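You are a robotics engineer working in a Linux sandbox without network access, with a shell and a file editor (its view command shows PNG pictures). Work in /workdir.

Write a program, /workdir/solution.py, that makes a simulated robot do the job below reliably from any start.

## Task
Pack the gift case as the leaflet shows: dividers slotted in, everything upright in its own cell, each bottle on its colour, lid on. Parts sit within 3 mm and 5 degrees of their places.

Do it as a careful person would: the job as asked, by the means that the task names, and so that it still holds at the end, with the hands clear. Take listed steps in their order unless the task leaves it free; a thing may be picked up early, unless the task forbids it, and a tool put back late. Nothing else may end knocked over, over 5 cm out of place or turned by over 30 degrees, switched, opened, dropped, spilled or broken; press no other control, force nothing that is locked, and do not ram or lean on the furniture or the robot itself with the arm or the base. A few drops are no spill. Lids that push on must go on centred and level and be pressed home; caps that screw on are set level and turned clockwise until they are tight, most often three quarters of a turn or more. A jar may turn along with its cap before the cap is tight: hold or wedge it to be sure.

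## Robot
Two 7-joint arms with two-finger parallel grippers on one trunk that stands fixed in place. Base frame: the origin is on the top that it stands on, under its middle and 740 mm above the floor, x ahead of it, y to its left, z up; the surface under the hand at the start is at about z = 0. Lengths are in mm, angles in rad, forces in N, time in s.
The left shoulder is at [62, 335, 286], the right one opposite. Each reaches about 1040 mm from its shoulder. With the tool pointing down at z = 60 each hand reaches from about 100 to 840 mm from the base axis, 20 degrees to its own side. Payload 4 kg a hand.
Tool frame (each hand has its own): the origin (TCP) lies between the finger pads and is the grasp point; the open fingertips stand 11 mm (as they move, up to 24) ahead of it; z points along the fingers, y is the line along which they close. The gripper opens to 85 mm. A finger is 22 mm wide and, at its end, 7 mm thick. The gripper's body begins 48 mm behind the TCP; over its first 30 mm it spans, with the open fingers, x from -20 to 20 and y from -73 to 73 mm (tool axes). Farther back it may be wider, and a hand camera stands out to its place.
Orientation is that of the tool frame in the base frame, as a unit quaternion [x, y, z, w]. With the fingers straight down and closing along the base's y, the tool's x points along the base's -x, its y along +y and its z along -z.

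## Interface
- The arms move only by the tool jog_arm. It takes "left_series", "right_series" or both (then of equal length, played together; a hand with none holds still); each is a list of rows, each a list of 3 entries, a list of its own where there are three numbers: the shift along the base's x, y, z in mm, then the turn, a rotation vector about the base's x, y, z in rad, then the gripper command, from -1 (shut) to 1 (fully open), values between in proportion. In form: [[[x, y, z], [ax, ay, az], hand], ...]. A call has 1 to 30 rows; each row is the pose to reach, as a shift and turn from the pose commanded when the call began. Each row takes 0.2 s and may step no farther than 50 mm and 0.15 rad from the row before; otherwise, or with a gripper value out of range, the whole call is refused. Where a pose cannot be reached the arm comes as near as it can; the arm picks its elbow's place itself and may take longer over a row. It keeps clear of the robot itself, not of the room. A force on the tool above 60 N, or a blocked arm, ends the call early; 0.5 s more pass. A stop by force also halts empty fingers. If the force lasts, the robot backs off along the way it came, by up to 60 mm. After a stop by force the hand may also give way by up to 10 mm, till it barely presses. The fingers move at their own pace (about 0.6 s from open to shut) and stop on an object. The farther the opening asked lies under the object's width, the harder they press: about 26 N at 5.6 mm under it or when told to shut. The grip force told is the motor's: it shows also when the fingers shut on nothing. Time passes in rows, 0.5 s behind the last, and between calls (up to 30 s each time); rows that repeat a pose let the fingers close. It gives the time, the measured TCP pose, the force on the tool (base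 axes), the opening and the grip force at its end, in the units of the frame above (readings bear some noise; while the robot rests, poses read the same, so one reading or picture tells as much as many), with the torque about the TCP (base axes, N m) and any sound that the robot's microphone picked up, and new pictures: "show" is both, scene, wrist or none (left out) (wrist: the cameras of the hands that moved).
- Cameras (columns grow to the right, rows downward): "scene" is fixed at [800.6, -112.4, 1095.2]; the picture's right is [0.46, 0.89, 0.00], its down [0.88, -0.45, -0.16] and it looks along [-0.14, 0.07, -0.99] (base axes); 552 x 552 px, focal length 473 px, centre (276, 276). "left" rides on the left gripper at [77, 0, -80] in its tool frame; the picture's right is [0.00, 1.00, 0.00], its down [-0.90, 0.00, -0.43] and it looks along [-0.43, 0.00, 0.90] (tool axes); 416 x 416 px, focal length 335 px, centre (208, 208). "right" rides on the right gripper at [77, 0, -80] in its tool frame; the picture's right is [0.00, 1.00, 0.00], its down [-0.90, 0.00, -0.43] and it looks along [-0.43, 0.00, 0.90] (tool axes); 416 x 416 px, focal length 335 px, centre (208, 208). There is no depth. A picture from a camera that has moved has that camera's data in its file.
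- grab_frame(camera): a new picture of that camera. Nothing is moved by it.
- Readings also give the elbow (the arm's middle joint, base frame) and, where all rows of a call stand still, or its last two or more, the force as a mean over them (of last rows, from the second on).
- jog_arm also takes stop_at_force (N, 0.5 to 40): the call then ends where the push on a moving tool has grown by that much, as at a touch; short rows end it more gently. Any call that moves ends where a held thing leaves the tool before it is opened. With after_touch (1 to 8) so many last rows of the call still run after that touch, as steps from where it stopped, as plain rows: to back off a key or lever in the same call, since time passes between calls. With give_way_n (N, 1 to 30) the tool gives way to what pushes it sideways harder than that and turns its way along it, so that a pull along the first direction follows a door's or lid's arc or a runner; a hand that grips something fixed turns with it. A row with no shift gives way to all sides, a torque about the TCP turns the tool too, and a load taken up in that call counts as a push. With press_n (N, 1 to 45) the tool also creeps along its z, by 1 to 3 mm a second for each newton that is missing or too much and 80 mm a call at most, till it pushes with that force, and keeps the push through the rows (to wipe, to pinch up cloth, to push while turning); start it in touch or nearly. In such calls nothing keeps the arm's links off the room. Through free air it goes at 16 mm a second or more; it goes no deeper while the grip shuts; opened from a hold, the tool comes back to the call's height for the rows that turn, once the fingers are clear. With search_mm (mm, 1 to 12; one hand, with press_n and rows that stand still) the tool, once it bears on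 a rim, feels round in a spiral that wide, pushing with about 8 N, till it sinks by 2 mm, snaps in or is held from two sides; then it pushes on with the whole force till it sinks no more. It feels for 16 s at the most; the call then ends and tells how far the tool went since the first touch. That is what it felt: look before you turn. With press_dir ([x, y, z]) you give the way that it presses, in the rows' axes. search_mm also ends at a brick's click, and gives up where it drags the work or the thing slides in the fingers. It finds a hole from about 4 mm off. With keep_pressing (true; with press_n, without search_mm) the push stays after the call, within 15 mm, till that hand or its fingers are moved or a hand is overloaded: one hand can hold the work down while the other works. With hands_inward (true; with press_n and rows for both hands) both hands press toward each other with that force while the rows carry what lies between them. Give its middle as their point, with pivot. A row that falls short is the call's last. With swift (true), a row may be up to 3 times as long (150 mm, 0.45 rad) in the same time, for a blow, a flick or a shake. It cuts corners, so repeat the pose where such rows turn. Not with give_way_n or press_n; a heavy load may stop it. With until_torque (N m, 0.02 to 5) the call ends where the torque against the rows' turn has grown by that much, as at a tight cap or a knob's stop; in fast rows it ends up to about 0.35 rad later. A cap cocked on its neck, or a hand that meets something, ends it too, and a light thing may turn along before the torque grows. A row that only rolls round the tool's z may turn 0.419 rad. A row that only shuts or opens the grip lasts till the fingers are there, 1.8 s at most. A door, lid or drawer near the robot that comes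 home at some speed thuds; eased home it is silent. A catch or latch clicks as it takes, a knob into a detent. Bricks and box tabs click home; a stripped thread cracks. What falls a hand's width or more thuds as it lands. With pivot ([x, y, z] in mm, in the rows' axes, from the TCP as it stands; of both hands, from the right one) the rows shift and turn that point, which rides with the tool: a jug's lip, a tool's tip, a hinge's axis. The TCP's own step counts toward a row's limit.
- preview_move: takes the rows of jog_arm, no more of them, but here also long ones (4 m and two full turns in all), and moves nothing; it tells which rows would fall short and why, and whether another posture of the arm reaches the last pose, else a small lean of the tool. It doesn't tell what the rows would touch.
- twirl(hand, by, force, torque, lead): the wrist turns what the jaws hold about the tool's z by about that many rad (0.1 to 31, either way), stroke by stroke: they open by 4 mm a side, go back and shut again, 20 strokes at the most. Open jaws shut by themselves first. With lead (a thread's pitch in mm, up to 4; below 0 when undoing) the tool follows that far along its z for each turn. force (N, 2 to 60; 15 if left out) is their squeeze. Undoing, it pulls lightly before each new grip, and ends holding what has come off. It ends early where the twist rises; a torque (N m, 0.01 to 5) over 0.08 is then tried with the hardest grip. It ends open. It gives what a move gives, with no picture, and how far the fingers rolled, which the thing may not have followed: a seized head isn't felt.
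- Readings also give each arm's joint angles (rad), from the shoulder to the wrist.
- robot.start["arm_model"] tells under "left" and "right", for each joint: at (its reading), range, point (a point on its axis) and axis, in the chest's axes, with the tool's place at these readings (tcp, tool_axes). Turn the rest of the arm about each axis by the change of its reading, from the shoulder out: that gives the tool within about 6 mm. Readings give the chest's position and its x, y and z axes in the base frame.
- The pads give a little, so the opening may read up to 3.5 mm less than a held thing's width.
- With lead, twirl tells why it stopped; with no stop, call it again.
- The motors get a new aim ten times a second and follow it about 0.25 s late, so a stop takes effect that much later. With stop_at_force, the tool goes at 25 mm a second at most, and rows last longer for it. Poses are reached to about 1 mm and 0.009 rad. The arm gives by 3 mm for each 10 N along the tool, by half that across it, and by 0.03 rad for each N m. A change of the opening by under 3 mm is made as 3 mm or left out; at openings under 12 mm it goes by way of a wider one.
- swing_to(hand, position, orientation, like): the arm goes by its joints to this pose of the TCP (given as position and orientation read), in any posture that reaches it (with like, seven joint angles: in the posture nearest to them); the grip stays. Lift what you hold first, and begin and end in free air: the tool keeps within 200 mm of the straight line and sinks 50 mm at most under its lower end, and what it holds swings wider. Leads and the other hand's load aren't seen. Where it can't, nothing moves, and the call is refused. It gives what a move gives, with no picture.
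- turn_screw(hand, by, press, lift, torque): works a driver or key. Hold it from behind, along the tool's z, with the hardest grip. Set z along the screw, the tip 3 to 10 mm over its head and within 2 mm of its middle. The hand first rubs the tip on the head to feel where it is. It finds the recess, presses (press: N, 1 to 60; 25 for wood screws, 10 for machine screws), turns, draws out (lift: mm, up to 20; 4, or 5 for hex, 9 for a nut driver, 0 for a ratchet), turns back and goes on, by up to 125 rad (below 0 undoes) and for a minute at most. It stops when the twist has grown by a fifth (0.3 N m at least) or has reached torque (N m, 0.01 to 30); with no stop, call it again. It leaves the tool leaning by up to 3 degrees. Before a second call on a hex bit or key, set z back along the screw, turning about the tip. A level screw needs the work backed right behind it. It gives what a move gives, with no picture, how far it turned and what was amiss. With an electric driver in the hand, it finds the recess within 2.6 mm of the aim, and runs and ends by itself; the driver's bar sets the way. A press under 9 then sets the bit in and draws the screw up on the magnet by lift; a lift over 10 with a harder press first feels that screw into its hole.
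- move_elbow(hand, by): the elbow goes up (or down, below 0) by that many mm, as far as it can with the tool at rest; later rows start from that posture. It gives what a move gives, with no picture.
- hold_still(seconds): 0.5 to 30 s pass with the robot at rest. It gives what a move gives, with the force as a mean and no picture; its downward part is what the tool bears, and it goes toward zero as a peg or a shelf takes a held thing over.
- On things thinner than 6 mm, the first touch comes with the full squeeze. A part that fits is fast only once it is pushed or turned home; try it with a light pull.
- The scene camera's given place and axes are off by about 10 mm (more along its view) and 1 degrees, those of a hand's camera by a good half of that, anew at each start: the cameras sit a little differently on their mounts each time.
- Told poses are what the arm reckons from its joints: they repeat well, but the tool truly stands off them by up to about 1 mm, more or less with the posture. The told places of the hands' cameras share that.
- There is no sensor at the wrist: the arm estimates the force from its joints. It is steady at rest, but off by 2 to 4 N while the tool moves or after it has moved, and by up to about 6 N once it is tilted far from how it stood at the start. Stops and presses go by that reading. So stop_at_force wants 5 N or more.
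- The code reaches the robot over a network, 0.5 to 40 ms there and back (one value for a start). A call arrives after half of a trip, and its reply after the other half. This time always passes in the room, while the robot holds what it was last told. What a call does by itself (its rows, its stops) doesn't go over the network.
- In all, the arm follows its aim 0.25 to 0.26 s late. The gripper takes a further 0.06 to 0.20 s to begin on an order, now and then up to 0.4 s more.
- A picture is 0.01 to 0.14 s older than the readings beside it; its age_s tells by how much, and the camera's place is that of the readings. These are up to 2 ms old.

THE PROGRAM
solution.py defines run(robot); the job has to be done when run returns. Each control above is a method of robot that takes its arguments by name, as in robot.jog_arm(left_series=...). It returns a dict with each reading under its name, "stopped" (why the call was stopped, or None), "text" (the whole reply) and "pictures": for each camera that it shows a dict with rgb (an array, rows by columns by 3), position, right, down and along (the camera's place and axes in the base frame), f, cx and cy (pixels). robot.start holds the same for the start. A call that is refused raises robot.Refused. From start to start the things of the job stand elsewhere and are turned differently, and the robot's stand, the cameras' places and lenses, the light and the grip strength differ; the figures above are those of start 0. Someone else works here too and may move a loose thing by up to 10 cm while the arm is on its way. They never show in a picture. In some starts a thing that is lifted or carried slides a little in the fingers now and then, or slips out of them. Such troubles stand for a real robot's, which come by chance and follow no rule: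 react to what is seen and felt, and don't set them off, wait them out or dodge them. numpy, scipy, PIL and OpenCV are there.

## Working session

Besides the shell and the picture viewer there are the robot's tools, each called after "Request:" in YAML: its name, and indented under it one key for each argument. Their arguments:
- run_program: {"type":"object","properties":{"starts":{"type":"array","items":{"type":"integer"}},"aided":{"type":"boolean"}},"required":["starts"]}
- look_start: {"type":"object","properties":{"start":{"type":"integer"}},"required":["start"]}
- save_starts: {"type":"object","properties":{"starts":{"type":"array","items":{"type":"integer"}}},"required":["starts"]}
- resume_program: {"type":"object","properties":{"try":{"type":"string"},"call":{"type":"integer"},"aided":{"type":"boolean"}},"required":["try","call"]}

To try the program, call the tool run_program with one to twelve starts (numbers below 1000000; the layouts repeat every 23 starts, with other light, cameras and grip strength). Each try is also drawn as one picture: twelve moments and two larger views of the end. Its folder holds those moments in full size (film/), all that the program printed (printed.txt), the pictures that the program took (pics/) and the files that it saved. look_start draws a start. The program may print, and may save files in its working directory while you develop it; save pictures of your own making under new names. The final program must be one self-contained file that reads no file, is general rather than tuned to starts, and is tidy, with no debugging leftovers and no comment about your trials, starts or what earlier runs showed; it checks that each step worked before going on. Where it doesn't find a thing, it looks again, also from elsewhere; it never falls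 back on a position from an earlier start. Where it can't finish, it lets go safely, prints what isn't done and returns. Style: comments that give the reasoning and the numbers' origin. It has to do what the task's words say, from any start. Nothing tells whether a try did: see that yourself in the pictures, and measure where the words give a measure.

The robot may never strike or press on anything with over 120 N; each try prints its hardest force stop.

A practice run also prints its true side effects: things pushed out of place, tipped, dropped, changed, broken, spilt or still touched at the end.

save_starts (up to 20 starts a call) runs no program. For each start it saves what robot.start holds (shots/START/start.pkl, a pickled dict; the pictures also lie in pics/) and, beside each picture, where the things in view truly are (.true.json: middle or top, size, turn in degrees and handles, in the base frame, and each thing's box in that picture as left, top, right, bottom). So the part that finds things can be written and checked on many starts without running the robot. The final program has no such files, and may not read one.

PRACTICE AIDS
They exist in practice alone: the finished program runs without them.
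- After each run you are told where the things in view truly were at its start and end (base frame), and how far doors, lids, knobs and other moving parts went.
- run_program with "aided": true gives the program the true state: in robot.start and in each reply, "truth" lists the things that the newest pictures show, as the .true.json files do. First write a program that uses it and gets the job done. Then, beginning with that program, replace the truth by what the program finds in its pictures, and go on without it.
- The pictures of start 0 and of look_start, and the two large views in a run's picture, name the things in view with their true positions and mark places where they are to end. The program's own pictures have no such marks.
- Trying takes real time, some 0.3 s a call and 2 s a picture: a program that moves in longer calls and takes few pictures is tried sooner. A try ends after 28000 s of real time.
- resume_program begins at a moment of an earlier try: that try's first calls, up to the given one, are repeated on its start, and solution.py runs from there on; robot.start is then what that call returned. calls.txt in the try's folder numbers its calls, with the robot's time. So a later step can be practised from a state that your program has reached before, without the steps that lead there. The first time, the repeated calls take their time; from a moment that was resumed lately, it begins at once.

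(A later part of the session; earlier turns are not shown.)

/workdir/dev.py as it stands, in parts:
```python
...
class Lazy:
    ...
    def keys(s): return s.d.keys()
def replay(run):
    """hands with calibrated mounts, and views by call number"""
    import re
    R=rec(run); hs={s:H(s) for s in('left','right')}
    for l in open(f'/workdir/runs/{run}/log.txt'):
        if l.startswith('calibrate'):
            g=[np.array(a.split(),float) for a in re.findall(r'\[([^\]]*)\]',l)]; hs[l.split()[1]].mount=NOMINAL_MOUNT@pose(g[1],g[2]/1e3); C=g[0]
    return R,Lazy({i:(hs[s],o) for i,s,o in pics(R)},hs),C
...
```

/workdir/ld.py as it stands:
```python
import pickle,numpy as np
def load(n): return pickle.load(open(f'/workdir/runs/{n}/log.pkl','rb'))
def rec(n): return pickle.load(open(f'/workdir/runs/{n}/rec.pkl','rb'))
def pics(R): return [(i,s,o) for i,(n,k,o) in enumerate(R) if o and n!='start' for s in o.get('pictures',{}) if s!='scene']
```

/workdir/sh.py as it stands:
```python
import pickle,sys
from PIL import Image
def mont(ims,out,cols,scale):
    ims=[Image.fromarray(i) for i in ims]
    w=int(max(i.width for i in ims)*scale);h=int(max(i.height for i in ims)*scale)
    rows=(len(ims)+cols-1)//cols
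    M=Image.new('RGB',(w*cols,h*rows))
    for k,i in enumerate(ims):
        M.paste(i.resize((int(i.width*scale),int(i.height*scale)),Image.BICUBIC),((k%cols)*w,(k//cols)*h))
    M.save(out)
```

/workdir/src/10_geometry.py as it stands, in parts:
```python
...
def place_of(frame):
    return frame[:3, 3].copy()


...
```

View /workdir/start0/pics/000_scene.png

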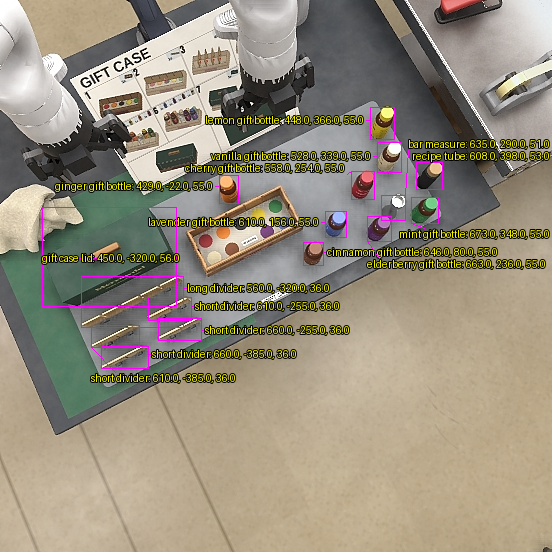

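```bash
cd /workdir; sed -n 395,415p runs/034_start8/log.txt | cut -c1-220; sed -n 556,582p runs/034_start8/log.txt | cut -c1-220; ls runs/034_start8/pics | wc -l; ls runs/034_start8/pics | sed -n 1,400p | grep -E "^(26[0-9]|33[0-9])"; cat dev.py
```

```text
  #204 jog r 435.0 3 [445.6, 205.9, 99.4] F [-0.7, 1.2, -1.5] w 48.4  
  #205 jog r 436.1 3 [445.4, 205.8, 129.4] F [-0.2, -0.1, -3.2] w 48.4  
  #206 jog r 437.2 3 [445.3, 206.1, 175.5] F [-0.1, 0.7, -4.8] w 48.4  
=== stand recipe tube True False
grip -5.285110429753756 7 left -0.2 [-9.98  0.   18.  ] [510.64 476.85  25.  ]
  #207 jog r 439.1 4 [445.2, 206.3, 229.4] F [-0.1, 1.1, -3.1] w 48.4  
  #208 jog r 444.0 22 [448.4, -220.5, 304.0] F [-0.5, 1.0, -2.8] w 48.4  
  #209 jog r 447.3 14 [450.3, -430.1, 339.6] F [-0.8, 2.5, -2.3] w 48.4  
  #210 jog l 449.2 7 [522.1, 460.9, 175.2] F [1.0, 0.1, 4.4] w 43.1  
  #211 jog l 449.9 1 [521.9, 460.9, 175.5] F [1.2, -0.1, 4.5] w 43.1 {'show': 'wrist'} 
refit recipe tube 1 [510.37 477.08  25.39] [-0.35 -0.26 -0.3   0.01  0.03 -0.  ] 0.79 [99] 99
  #212 jog l 456.5 30 [521.3, 460.0, 58.0] F [-1.1, 0.0, 3.5] w 43.1 {'stop_at_force': 6} 
     settle [ 0.53 -0.1   0.99] [18.16  9.23 -9.78]
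  #213 jog l 457.6 3 [521.9, 459.4, 59.4] F [-0.9, 0.7, 2.0] w 43.1  
     settle [-0.07  0.5  -0.41] [0.5  0.81 3.2 ]
  #214 jog l 460.7 13 [517.1, 460.1, 34.3] F [-1.2, -0.7, 3.2] w 43.1 {'stop_at_force': 6} 
  #215 jog l 462.0 3 [517.1, 460.1, 34.5] F [-1.1, -0.7, 3.3] w 33.6  
  #216 jog l 463.5 8 [517.4, 460.0, 129.0] F [-0.8, -0.3, 2.3] w 30.8  stopped in row 6 (left hand): the held thing left the tool; the commanded pose is now the 
  #217 jog l 464.9 3 [517.1, 460.0, 129.2] F [-1.0, -0.5, 1.5] w 43.7  
  #218 jog l 466.2 4 [522.7, 460.1, 158.3] F [-0.3, 0.4, 1.7] w 43.7  
  #219 jog l 467.1 2 [523.0, 460.4, 175.7] F [-0.1, 0.2, 3.1] w 43.7  
   cand 0.38 [ 318.77 -452.99   25.52] [ 0.32  0.95 -0.03]
   cand 0.38 [ 321.17 -454.35   25.87] [0.42 0.91 0.  ]
costs [0.48] margin 9
=== stand recipe tube True False
grip -9.543435436502383 18 left 0 [-9.98  0.   42.  ] [493.36 513.83  16.98]
  #266 jog l 560.5 22 [480.8, 457.5, 241.0] F [0.8, -0.1, 2.5] w 43.7  
  #267 jog l 564.5 17 [500.2, 476.2, 175.2] F [-0.3, 1.6, 2.6] w 43.7  
  #268 jog l 565.2 1 [500.2, 476.2, 175.1] F [-0.3, 1.6, 2.5] w 43.7 {'show': 'wrist'} 
refit recipe tube 1 [492.87 513.52  16.12] [ 0.87 -0.55  0.12 -0.01 -0.03  0.  ] 0.83 [99] 99
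  #269 jog l 570.7 30 [499.8, 476.3, 86.4] F [1.8, -0.6, 3.0] w 43.7 {'stop_at_force': 6} stopped in row 25 (left hand): the force on the tool changed by as much as was asked; the 
     settle [ -0.64   0.47 -30.1 ] [-30.76  -4.99  12.43]
  #270 jog l 571.9 3 [504.0, 483.0, 79.8] F [-5.8, 0.6, 44.3] w 43.7  
     settle [ -4.84  -6.23 -23.5 ] [-103.58    4.36  -26.39]
  #271 jog l 572.7 3 [504.9, 486.1, 80.4] F [-0.6, 2.3, 1.9] w 43.7  stopped in row 2 (left hand): the force on the tool passed its limit at 90 N (the readings
     settle [ -5.74  -9.33 -24.1 ] [-145.03    9.48  -43.11]
  #272 jog l 573.8 3 [506.8, 479.4, 82.7] F [-6.2, -3.7, 46.6] w 43.7  
     settle [ -7.64  -2.63 -26.4 ] [-78.47  25.2  -26.  ]
  #273 jog l 574.6 3 [505.2, 482.7, 82.2] F [-0.8, 3.8, 1.2] w 43.7  stopped in row 2 (left hand): the force on the tool passed its limit at 87 N (the readings
     settle [ -6.04  -5.93 -25.9 ] [-120.98   24.04  -27.94]
  #274 jog l 575.7 3 [507.5, 477.3, 83.0] F [-6.5, -5.6, 46.7] w 43.7  
     settle [ -8.34  -0.53 -26.7 ] [-77.33  27.17 -18.91]
  #275 jog l 576.5 3 [507.1, 477.9, 81.0] F [0.7, -0.2, 0.0] w 43.7  stopped in row 2 (left hand): the force on the tool passed its limit at 77 N (the readings
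  #276 jog l 577.7 26 [507.9, 477.1, 82.5] F [-1.7, 0.7, 1.8] w 43.7 {'stop_at_force': 6} stopped in row 3 (left hand): the force on the tool changed by as much as was asked; the c
  #277 jog l 579.2 3 [507.4, 477.2, 82.7] F [-0.2, -0.1, 2.5] w 30.8  
  #278 jog l 580.7 3 [507.8, 477.2, 82.8] F [-1.4, 1.3, 2.8] w 43.7  
  #279 jog l 582.0 4 [505.9, 478.5, 111.9] F [-1.7, 1.9, 2.2] w 43.7  
  #280 jog l 583.4 4 [505.0, 478.2, 175.5] F [1.2, 1.1, 1.9] w 43.7  
300
262_left.json
262_left.png
264_left.json
264_left.png
266_left.json
266_left.png
268_left.json
268_left.png
331_left.json
331_left.png
333_left.json
333_left.png
335_left.json
335_left.png
337_left.json
337_left.png
339_left.json
339_left.png
import glob,pickle,time,sys
exec(''.join(open(f).read() for f in sorted(glob.glob('/workdir/src/*.py'))))
from ld import load
def LOG(*a):
    if VERB: print(*a)
VERB=[1]
from sh import mont
np.set_printoptions(precision=2,suppress=True,linewidth=200)
class H:
    def __init__(s,side): s.side=side; s.mount=NOMINAL_MOUNT.copy(); s.offset=np.zeros(3)
def draw(view,shapes,scale=2,camera=None,solids=()):
    im=cv2.resize(view.rgb.astype(np.uint8),None,fx=scale,fy=scale,interpolation=cv2.INTER_CUBIC)
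    sol=[*solids]+[s for sh in shapes for s in sh.solids]
    for sh,col in zip(shapes,[(0,255,255),(255,0,255),(0,255,0),(255,0,0),(0,0,255)]*9):
        P=sh.edges[:,:3]; P=P[view.sees(P,sol,camera)]
        for u in view.project(P,camera): cv2.circle(im,tuple(np.round(((u+.5)*scale-.5)*16).astype(int)),12,col,-1,cv2.LINE_AA,4)
    return im
from ld import rec,pics
NAMES={'measure':'bar measure','recipe tube':'recipe tube','green bottle':'mint','yellow bottle':'lemon','orange bottle':'ginger','red bottle':'cherry','blue bottle':'lavender','purple bottle':'elder','brown bottle':'cinnamon','cream bottle':'vanilla','lid':'lid','long divider':'long'}
def truth(start):
    import json
    T=[]
    for c in ('scene','left','right'): T+=json.load(open(f'/workdir/shots/{start%23}/pics/000_{c}.true.json'))['things']
    return T
def draw(view,shapes,scale=2,camera=None,solids=()):
    camera=view.camera if camera is None else camera
    im=cv2.resize(view.rgb.astype(np.uint8),None,fx=scale,fy=scale,interpolation=cv2.INTER_CUBIC)
    sol=[*solids]+[s for sh in shapes for s in sh.solids]
    for sh,col in zip(shapes,[(0,255,255),(255,0,255),(0,255,0),(255,0,0),(0,0,255)]*9):
        P=sh.edges[sh.shows(camera[:3,3]),:3]; P=P[view.sees(P,sol,camera)]
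        for u in view.project(P,camera): cv2.circle(im,tuple(np.round(((u+.5)*scale-.5)*16).astype(int)),12,col,-1,cv2.LINE_AA,4)
    return im
class Lazy:
    def __init__(s,d,hs): s.d=d; s.hands=hs
    def __getitem__(s,i): return View(*s.d[i])
    def keys(s): return s.d.keys()
def replay(run):
    """hands with calibrated mounts, and views by call number"""
    import re
    R=rec(run); hs={s:H(s) for s in('left','right')}
    for l in open(f'/workdir/runs/{run}/log.txt'):
        if l.startswith('calibrate'):
            g=[np.array(a.split(),float) for a in re.findall(r'\[([^\]]*)\]',l)]; hs[l.split()[1]].mount=NOMINAL_MOUNT@pose(g[1],g[2]/1e3); C=g[0]
    return R,Lazy({i:(hs[s],o) for i,s,o in pics(R)},hs),C
def crop(im,view,point,size,scale=2):
    u=((view.project(np.array([point],float))[0]+.5)*scale).astype(int); im=np.pad(im,((size,size),(size,size),(0,0)))
    return im[u[1]+size//2:u[1]+size//2+size,u[0]+size//2:u[0]+size//2+size]

_RP={}
def sights(run):
    if run not in _RP: _RP.clear(); _RP[run]=replay(run)
    return pickle.load(open(f'/workdir/runs/{run}/sights.pkl','rb')),_RP[run][1]
def bench_at(d):
    b=Bench(); b.case.frame=d['state']['case'].copy()
    for p,(f,k) in zip(b.parts,d['state']['parts']): p.frame,p.packed=f,k
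    return b,b.parts[d['part']]
```

View /workdir/runs/034_start8/film/08_685s.png

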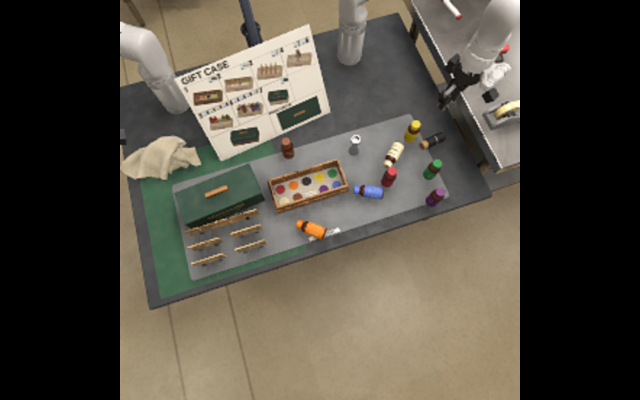

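```bash
cd /workdir; python - <<'E'
from dev import *
R,Vw,C=replay('034_start8')
print(C)
ks=list(Vw.keys()); print(ks[:24])
v=Vw[268]; print(v.tool, place_of(v.camera))
ids=[k for k in ks if k<45 and Vw[k].hand.side=='left'][:10]
for k in ids: print(k, place_of(Vw[k].camera))
mont([Vw[i].rgb.astype(np.uint8) for i in [ids[0],ids[1],ids[8],ids[9],268]],'v/a.png',3,1.2)
E
python - <<'E'
import json,glob
for s in range(23):
    T=json.load(open(f'/workdir/shots/{s}/pics/000_scene.true.json'))['things']
    print(s,[(t['name'][:14],[round(a) for a in t.get('middle',t.get('top'))]) for t in T if not any(w in t['name'] for w in('bottle','short','measure','tube','lid'))])
E
```

```text
[525.08  20.36   8.63   1.57]
[6, 8, 10, 12, 14, 16, 18, 20, 22, 24, 27, 29, 31, 33, 35, 37, 39, 41, 43, 45, 48, 50, 52, 54]
[[ -0.17   0.99   0.03 500.2 ]
 [  0.98   0.17  -0.1  476.2 ]
 [ -0.11   0.01  -0.99 175.1 ]
 [  0.     0.     0.     1.  ]] [478.76 562.   250.52]
6 [446.02 519.38 434.86]
8 [446.44 379.3  435.31]
10 [445.01 240.48 435.69]
12 [445.56  99.87 434.77]
14 [446.23 -40.42 434.84]
16 [585.77 -40.82 435.55]
18 [585.98 100.72 435.08]
20 [585.38 239.8  435.41]
22 [586.58 380.76 434.97]
24 [585.36 518.82 435.62]Traceback (most recent call last):
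  File "<stdin>", line 4, in <module>
TypeError: 'NoneType' object is not iterable
```

View /workdir/v/a.png

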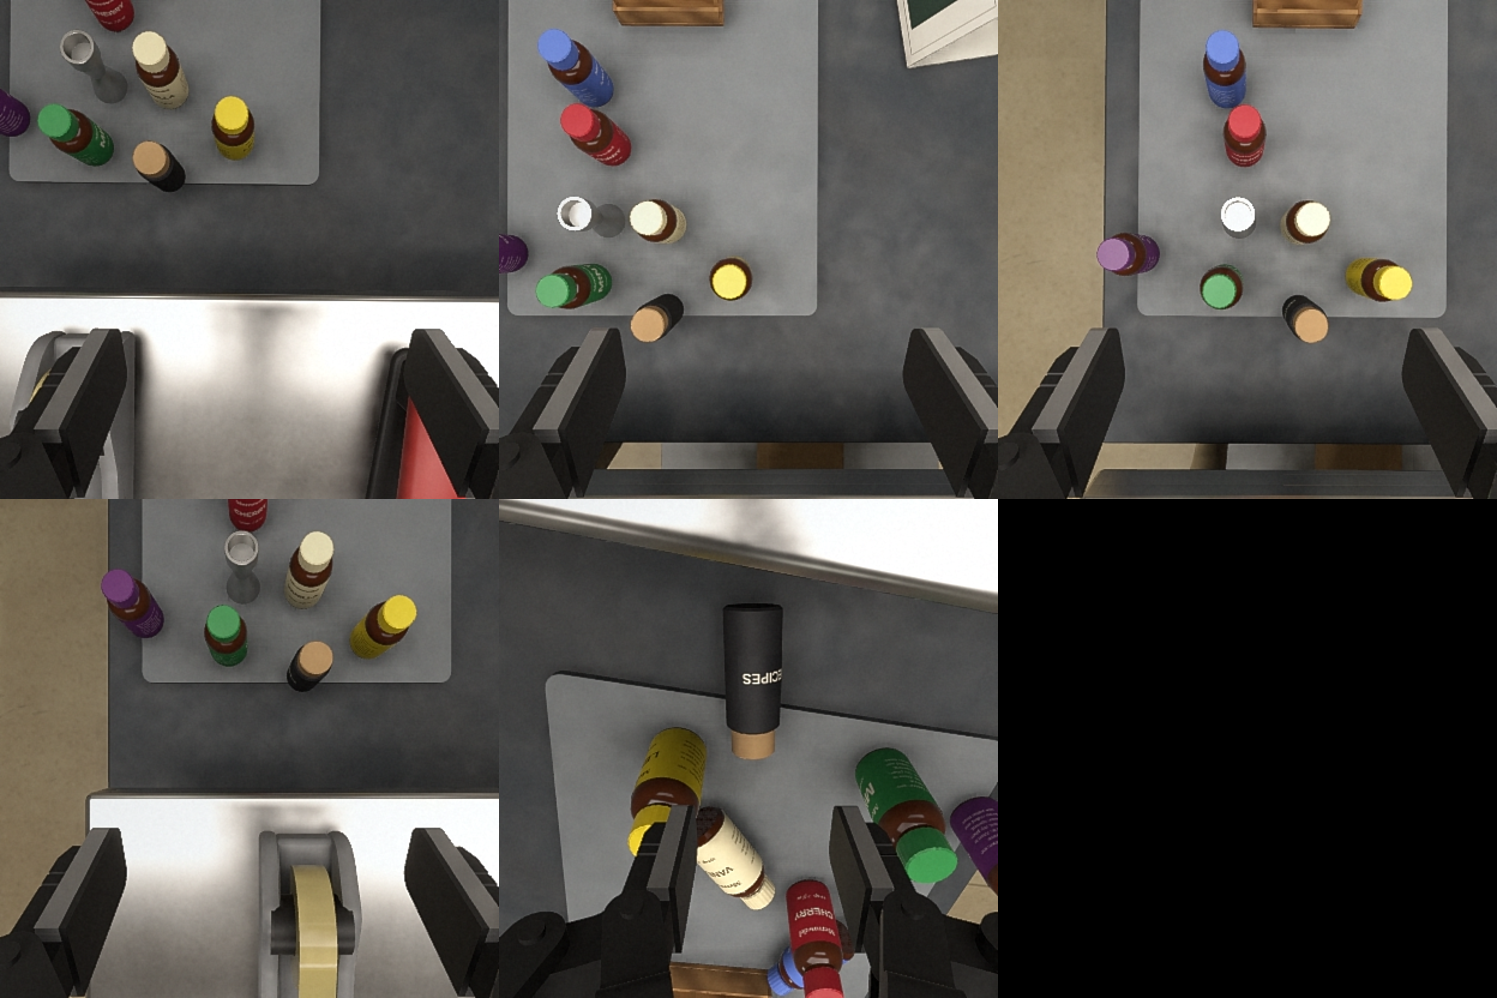

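```bash
cd /workdir; python - <<'E'
import json,glob
T=json.load(open(f'/workdir/shots/0/pics/000_scene.true.json'))['things']
print(T[0]); print([t['name'] for t in T])
for s in range(23):
    T=json.load(open(f'/workdir/shots/{s}/pics/000_scene.true.json'))['things']
    pos=lambda t:[v for k,v in t.items() if 'middle' in k or 'top' in k][0]
    L=[pos(t) for t in T if 'long' in t['name']][0]
    items=[pos(t) for t in T if any(w in t['name'] for w in('bottle','measure','tube'))]
    print(s,[round(a) for a in L],'maxy',round(max(p[1] for p in items)-L[1]),[(t['name'][:10],[round(a-b) for a,b in zip(pos(t),(L[0],L[1],0))]) for t in T if not any(w in t['name'] for w in('bottle','divider','measure','tube','lid'))])
E
grep -h "changed by as much" runs/02[5-9]*/log.txt runs/03[0-4]*/log.txt | awk '{print $2,$3,$5,$6,$7,$8}' | awk '{gsub(/[\[\],]/,""); print int($6/10)*10, $2}' | sort -n | uniq -c; cat runs/02[5-9]*/log.txt runs/03[0-4]*/log.txt | grep -c stop_at_force
```

```text
{'name': 'long divider', 'centre': [560.0, -320.0, 36.0], 'size': [227.0, 3.0, 56.0], 'yaw': 90.0, 'tilt': 0, 'foot_top_z': [8.0, 64.0], 'box': [81, 276, 183, 327]}
['long divider', 'short divider', 'short divider', 'short divider', 'short divider', 'cherry gift bottle', 'ginger gift bottle', 'lemon gift bottle', 'mint gift bottle', 'vanilla gift bottle', 'cinnamon gift bottle', 'elderberry gift bottle', 'lavender gift bottle', 'recipe tube', 'bar measure', 'gift case lid']
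0 [8, 64] maxy 38 []
1 [8, 64] maxy 38 []
2 [8, 64] maxy 38 []
3 [8, 64] maxy 38 []
4 [8, 64] maxy 38 []
5 [8, 64] maxy 38 []
6 [8, 64] maxy 38 []
7 [8, 64] maxy 38 []
8 [8, 64] maxy 38 []
9 [8, 64] maxy 38 []
10 [8, 64] maxy 38 []
11 [8, 64] maxy 38 []
12 [8, 64] maxy 38 []
13 [8, 64] maxy 38 []
14 [8, 64] maxy 38 []
15 [8, 64] maxy 38 []
16 [8, 64] maxy 38 []
17 [8, 64] maxy 38 []
18 [8, 64] maxy 38 []
19 [8, 64] maxy 38 []
20 [8, 64] maxy 38 []
21 [8, 64] maxy 38 []
22 [8, 64] maxy 38 []
      1 40 r
      2 70 r
      4 80 l
     11 80 r
      1 90 r
      2 100 r
      3 110 r
      1 120 r
      1 200 l
1898
```

```bash
cd /workdir; grep -H "changed by as much" runs/02[5-9]*/log.txt runs/03[0-4]*/log.txt | cut -c1-150; python - <<'E'
import json,glob
for s in range(23):
    T=json.load(open(f'/workdir/shots/{s}/pics/000_scene.true.json'))['things']
    L=[t['centre'] for t in T if 'long' in t['name']][0]
    items=[t['centre'] for t in T if any(w in t['name'] for w in('bottle','measure','tube'))]
    print(s,[round(a) for a in L],'maxy',round(max(p[1] for p in items)-L[1]), 'x',round(min(p[0] for p in items)-L[0]),round(max(p[0] for p in items)-L[0]))
E
```

```text
runs/025_start4/log.txt:  #471 jog r 1066.6 13 [638.4, -204.4, 47.1] F [-1.8, 1.7, 6.2] w 65.5 {'stop_at_force': 6} stopped in row 10 (right hand): th
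runs/025_start4/log.txt:  #678 jog r 1584.4 24 [526.6, 87.3, 119.4] F [-0.3, 0.0, 2.9] w 2.7 {'stop_at_force': 6} stopped in row 24 (right hand): the 
runs/028_start109/log.txt:  #126 jog r 299.9 18 [610.1, -432.4, 89.5] F [0.5, -0.9, 2.3] w 2.7 {'stop_at_force': 6} stopped in row 9 (right hand): the
runs/028_start109/log.txt:  #129 jog r 306.1 18 [609.9, -432.5, 75.5] F [-0.3, -0.7, 3.1] w 2.7 {'stop_at_force': 6} stopped in row 18 (right hand): t
runs/028_start109/log.txt:  #204 jog r 453.2 18 [610.6, -435.2, 86.5] F [-0.8, -1.3, 3.0] w 2.7 {'stop_at_force': 6} stopped in row 12 (right hand): t
runs/028_start109/log.txt:  #206 jog r 457.2 18 [610.3, -434.7, 86.5] F [-0.7, -3.2, 2.2] w 2.7 {'stop_at_force': 6} stopped in row 11 (right hand): t
runs/028_start109/log.txt:  #209 jog r 462.1 18 [610.3, -435.9, 86.2] F [-1.4, 0.9, 3.0] w 2.7 {'stop_at_force': 6} stopped in row 10 (right hand): th
runs/028_start109/log.txt:  #217 jog r 472.8 18 [610.4, -434.6, 86.3] F [-0.5, -2.2, 2.9] w 2.7 {'stop_at_force': 6} stopped in row 11 (right hand): t
runs/028_start109/log.txt:  #224 jog r 482.7 18 [611.0, -435.3, 86.2] F [1.1, -0.5, 1.0] w 2.7 {'stop_at_force': 6} stopped in row 12 (right hand): th
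runs/028_start109/log.txt:  #229 jog r 490.0 18 [609.5, -435.5, 86.2] F [-0.2, -1.9, 3.5] w 2.7 {'stop_at_force': 6} stopped in row 11 (right hand): t
runs/028_start109/log.txt:  #310 jog r 689.4 18 [609.2, -303.7, 85.6] F [0.4, -1.4, 0.7] w 2.7 {'stop_at_force': 6} stopped in row 11 (right hand): th
runs/028_start109/log.txt:  #389 jog r 846.6 18 [609.6, -301.3, 75.0] F [-1.2, -1.9, 2.0] w 2.7 {'stop_at_force': 6} stopped in row 18 (right hand): t
runs/028_start109/log.txt:  #466 jog r 997.1 18 [610.1, -301.3, 85.9] F [0.8, -1.6, 1.0] w 2.7 {'stop_at_force': 6} stopped in row 12 (right hand): th
runs/028_start109/log.txt:  #470 jog r 1003.4 18 [609.7, -301.7, 85.1] F [0.0, -1.7, 0.0] w 2.7 {'stop_at_force': 6} stopped in row 11 (right hand): t
runs/028_start109/log.txt:  #472 jog r 1007.4 18 [610.2, -302.7, 85.5] F [0.5, -1.4, 1.2] w 2.7 {'stop_at_force': 6} stopped in row 11 (right hand): t
runs/029_start114/log.txt:  #206 jog r 455.5 24 [473.9, 36.7, 119.9] F [-0.1, 0.0, 1.5] w 2.9 {'stop_at_force': 6} stopped in row 24 (right hand): the
runs/029_start121/log.txt:  #330 jog l 703.6 13 [547.4, -81.3, 203.0] F [-0.8, -1.6, 1.0] w 28.8 {'stop_at_force': 6} stopped in row 6 (left hand): th
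runs/029_start132/log.txt:  #163 jog r 363.0 17 [524.7, -103.6, 93.4] F [0.8, -1.1, 5.4] w 0.0 {'stop_at_force': 15} stopped in row 17 (right hand): t
runs/029_start132/log.txt:  #174 jog r 383.8 17 [524.6, -104.6, 125.7] F [0.1, 0.9, 2.6] w 0.0 {'stop_at_force': 6} stopped in row 13 (right hand): th
runs/029_start132/log.txt:  #666 jog r 1263.5 18 [497.0, 171.9, 108.7] F [0.0, -1.7, 4.7] w 27.6 {'stop_at_force': 6} stopped in row 18 (right hand): 
runs/029_start132/log.txt:  #1494 jog r 2539.5 18 [497.8, 173.2, 108.2] F [0.1, -0.6, 2.8] w 27.6 {'stop_at_force': 6} stopped in row 18 (right hand):
runs/030_start144/log.txt:  #184 jog r 460.9 25 [525.6, -57.7, 119.9] F [-0.4, -1.3, 0.1] w 2.7 {'stop_at_force': 6} stopped in row 25 (right hand): t
runs/034_start8/log.txt:  #269 jog l 570.7 30 [499.8, 476.3, 86.4] F [1.8, -0.6, 3.0] w 43.7 {'stop_at_force': 6} stopped in row 25 (left hand): the f
runs/034_start8/log.txt:  #276 jog l 577.7 26 [507.9, 477.1, 82.5] F [-1.7, 0.7, 1.8] w 43.7 {'stop_at_force': 6} stopped in row 3 (left hand): the fo
runs/034_start8/log.txt:  #331 jog l 694.9 30 [499.5, 476.8, 85.7] F [-0.6, -0.3, 3.1] w 43.7 {'stop_at_force': 6} stopped in row 25 (left hand): the 
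runs/034_start8/log.txt:  #338 jog l 701.9 27 [508.6, 479.9, 81.9] F [-0.2, -0.1, 3.8] w 43.7 {'stop_at_force': 6} stopped in row 3 (left hand): the f
0 [560, -320, 36] maxy 718 x -131 113
1 [560, -270, 36] maxy 678 x -167 137
2 [560, -270, 36] maxy 690 x -176 139
3 [560, -270, 36] maxy 714 x -176 138
4 [560, -270, 36] maxy 705 x -174 136
5 [560, -270, 36] maxy 712 x -137 132
6 [560, -370, 36] maxy 704 x -169 136
7 [560, -220, 36] maxy 680 x -108 136
8 [560, -270, 36] maxy 713 x -173 135
9 [510, -320, 36] maxy 694 x -170 136
10 [560, -370, 36] maxy 714 x -165 122
11 [510, -220, 36] maxy 700 x -161 128
12 [560, -270, 36] maxy 698 x -178 118
13 [560, -270, 36] maxy 710 x -182 137
14 [560, -320, 36] maxy 702 x -146 136
15 [560, -270, 36] maxy 718 x -175 129
16 [560, -270, 36] maxy 717 x -172 133
17 [560, -370, 36] maxy 709 x -171 118
18 [510, -170, 36] maxy 710 x -175 137
19 [560, -270, 36] maxy 692 x -154 128
20 [560, -270, 36] maxy 667 x -174 134
21 [560, -270, 36] maxy 717 x -164 108
22 [510, -320, 36] maxy 702 x -180 135
```

```bash
cd /workdir; for f in runs/0[123]*/log.txt; do awk -v f=$f '/=== /{p=$0} /left the tool/{print f, p, $0}' $f; done | cut -c1-175 | sed 's/runs\///; s/\/log.txt//; s/=== //; s/stopped in//; s/: the held.*//'; cat ed.py; cat sm.py
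```

```text
014_start31 pack short divider 4   #215 jog r 450.6 8 [660.4, -205.0, 162.8] F [-1.2, -0.2, 0.7] w 0.0   row 6 (right hand)
017_start100 pack long divider   #78 jog r 180.2 8 [559.3, -272.3, 180.3] F [-1.1, -0.2, -1.8] w 0.0   row 7 (right hand)
017_start103 pack short divider 1   #110 jog r 246.1 8 [560.4, -155.9, 150.8] F [1.3, -0.4, 0.4] w 0.0   row 6 (right hand)
017_start103 pack short divider 4   #249 jog r 518.0 8 [559.5, -285.0, 156.4] F [0.4, -0.9, -1.3] w 0.0   row 6 (right hand)
017_start103 pack short divider 4   #304 jog r 610.1 8 [559.8, -285.5, 174.3] F [1.0, -0.6, 0.1] w 0.0   row 7 (right hand)
017_start52 pack long divider   #77 jog r 183.6 8 [559.0, -363.7, 147.3] F [-0.4, -0.2, 0.5] w 0.0   row 5 (right hand)
019_start103    #3 jog r 611.3 8 [560.1, -285.2, 166.5] F [0.4, 0.3, 0.5] w 0.0   row 7 (right hand)
021_start103    #1 jog r 518.0 6 [559.7, -285.4, 159.3] F [0.2, -0.7, -1.3] w 0.0   row 6 (right hand)
021_start103  <run_path>.Trouble: the right arm was stopped:  row 6 (right hand)
024_start1 pack long divider   #205 jog l 436.2 21 [580.4, -146.8, 323.2] F [0.2, -3.3, 2.7] w 0.0   row 17 (left hand)
025_start3 pack short divider 2   #475 jog l 1043.6 18 [580.1, -194.4, 224.5] F [2.5, -2.2, -0.4] w 0.0   row 13 (left hand)
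025_start6 pack lid   #711 jog r 1633.6 8 [549.3, -581.1, 199.8] F [-1.4, 0.1, -0.4] w 0.0   row 6 (right hand)
027_start7 pack short divider 4   #365 jog r 1278.5 3 [624.8, -156.0, 33.2] F [0.6, -1.2, 1.1] w 2.9   row 1 (right hand)
028_start108 pack short divider 3   #171 jog r 371.2 8 [659.4, -336.1, 157.2] F [0.0, 0.7, -0.1] w 0.0   row 6 (right hand)
028_start108 pack yellow bottle   #372 jog l 739.6 8 [450.4, 324.5, 183.8] F [0.3, 0.6, 0.5] w 0.0   row 5 (left hand)
028_start109 pack short divider 1   #540 jog r 1126.3 8 [609.9, -300.4, 147.9] F [1.1, -0.6, -1.0] w 0.0   row 5 (right hand)
029_start110 pack green bottle   #265 jog l 581.4 8 [628.3, 524.3, 183.1] F [0.3, 1.3, -1.9] w 0.0   row 5 (left hand)
029_start115 pack short divider 2   #150 jog r 316.0 8 [660.0, -255.9, 159.4] F [-1.1, 0.1, 1.4] w 0.0   row 6 (right hand)
029_start115 pack cream bottle   #488 jog l 960.8 8 [528.7, 339.1, 199.9] F [1.6, -0.9, -0.3] w 0.0   row 6 (left hand)
029_start121 pack long divider   #76 jog r 176.8 8 [558.7, -369.7, 167.1] F [-1.4, 0.4, -0.3] w 0.0   row 6 (right hand)
029_start124 pack short divider 3   #167 jog r 365.8 18 [537.2, -284.6, 189.5] F [2.7, -0.5, -0.9] w 0.0   row 7 (right hand)
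029_start124 pack short divider 4   #315 jog r 706.6 22 [564.2, -315.2, 162.3] F [1.3, 0.7, -1.8] w 0.0   row 17 (right hand)
029_start124 pack cream bottle   #622 jog l 1340.0 8 [495.5, 289.9, 203.5] F [2.4, 2.5, 0.2] w 0.0   row 6 (left hand)
029_start125 pack lid   #448 jog r 956.1 8 [449.8, -370.4, 201.3] F [0.9, 0.8, 1.3] w 0.0   row 6 (right hand)
030_start133 pack yellow bottle   #301 jog l 637.6 8 [387.8, 519.4, 193.9] F [-1.7, -1.9, -0.8] w 0.0   row 6 (left hand)
030_start133 pack lid   #517 jog r 1040.1 8 [399.6, -169.9, 202.7] F [-1.5, 0.4, -0.8] w 0.0   row 6 (right hand)
030_start144 pack short divider 4   #219 jog r 541.0 8 [658.9, -305.3, 166.7] F [-0.3, -1.3, -2.8] w 0.0   row 6 (right hand)
030_start144 pack red bottle   #575 jog l 1361.8 8 [696.1, 234.0, 183.0] F [1.1, -0.2, 2.0] w 0.0   row 5 (left hand)
030_start148 pack short divider 1   #107 jog r 247.8 18 [597.7, -279.9, 189.1] F [1.5, 0.4, 1.2] w 0.0   row 5 (right hand)
030_start148 pack blue bottle   #593 jog l 1387.3 8 [656.5, 85.0, 188.8] F [-1.3, -1.4, 0.3] w 0.0   row 6 (left hand)
030_start148 pack brown bottle   #690 jog r 1550.6 8 [568.9, 79.5, 225.4] F [1.3, 2.4, 1.4] w 0.0   row 8 (right hand)
030_start149 pack long divider   #77 jog r 176.2 8 [510.3, -219.1, 189.4] F [-1.6, -0.3, -0.2] w 0.0   row 8 (right hand)
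031_start144    #2 jog l 1361.7 8 [696.6, 234.3, 194.6] F [1.0, 0.4, 1.9] w 26.0   row 6 (left hand)
032_start148    #2 jog r 1550.9 8 [568.9, 79.8, 226.0] F [1.9, 2.6, 1.2] w 24.7   row 8 (right hand)
033_start17    #115 jog r 238.6 8 [497.9, 173.7, 219.8] F [0.6, 1.0, 0.7] w 25.6   row 7 (right hand)
033_start3    #113 jog l 232.5 8 [610.0, 266.4, 214.2] F [0.7, -1.8, -1.8] w 25.6   row 7 (left hand)
034_start17    #76 jog l 166.0 8 [605.5, 241.3, 163.5] F [-0.2, -1.5, 0.3] w 25.6   row 5 (left hand)
034_start8 stand recipe tube True False   #216 jog l 463.5 8 [517.4, 460.0, 129.0] F [-0.8, -0.3, 2.3] w 30.8   row 6 (left hand)
def sub(f,a,b):
    s=open(f).read(); assert a in s,(f,a); open(f,'w').write(s.replace(a,b,1))
def between(f,a,b,new):
    s=open(f).read(); i=s.index(a); j=s.index(b,i) if b else len(s); open(f,'w').write(s[:i]+new+s[j:])
P,V,B,Hd,J=['/workdir/src/'+n+'.py' for n in('25_parts','30_vision','35_bench','40_hand','50_job')]
import sys,re,numpy as np
np.set_printoptions(precision=1,suppress=True,linewidth=200)
def arr(l,k=0): return np.array(re.findall(r'\[([^\]]*)\]',l)[k].replace(',',' ').split(),float)
for run in sys.argv[1:]:
    print('##',run)
    for blk in open(f'runs/{run}/log.txt').read().split('=== pack ')[1:]:
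        L=blk.split('\n'); S=[arr(l) for l in L if l.startswith('sight')]; N=[arr(l,1) for l in L if l.startswith('sight')]
        rf=[float(re.findall(r'\] ([\d.]+) \[',l)[-1]) for l in L if l.startswith('refit')]
        g=lambda key:[l for l in L if l.strip().startswith(key)]
        held=[arr(l,1) for l in g('foot')]
        print(f'{L[0][:15]:15}','rf',min(rf,default=0),'n',len(S),'sup',*(np.round(np.min(S,0),2) if S else []),'edges',*(np.min(N,0).astype(int) if S else []),'B'*len(g('BLOCKED')),
              'held',*(held[-1:]),'down',*[arr(l)[2].round(1) for l in g('down')],'seat',*[f"{arr(l)}{l.split('tilt')[1]}" for l in g('seated')])
```

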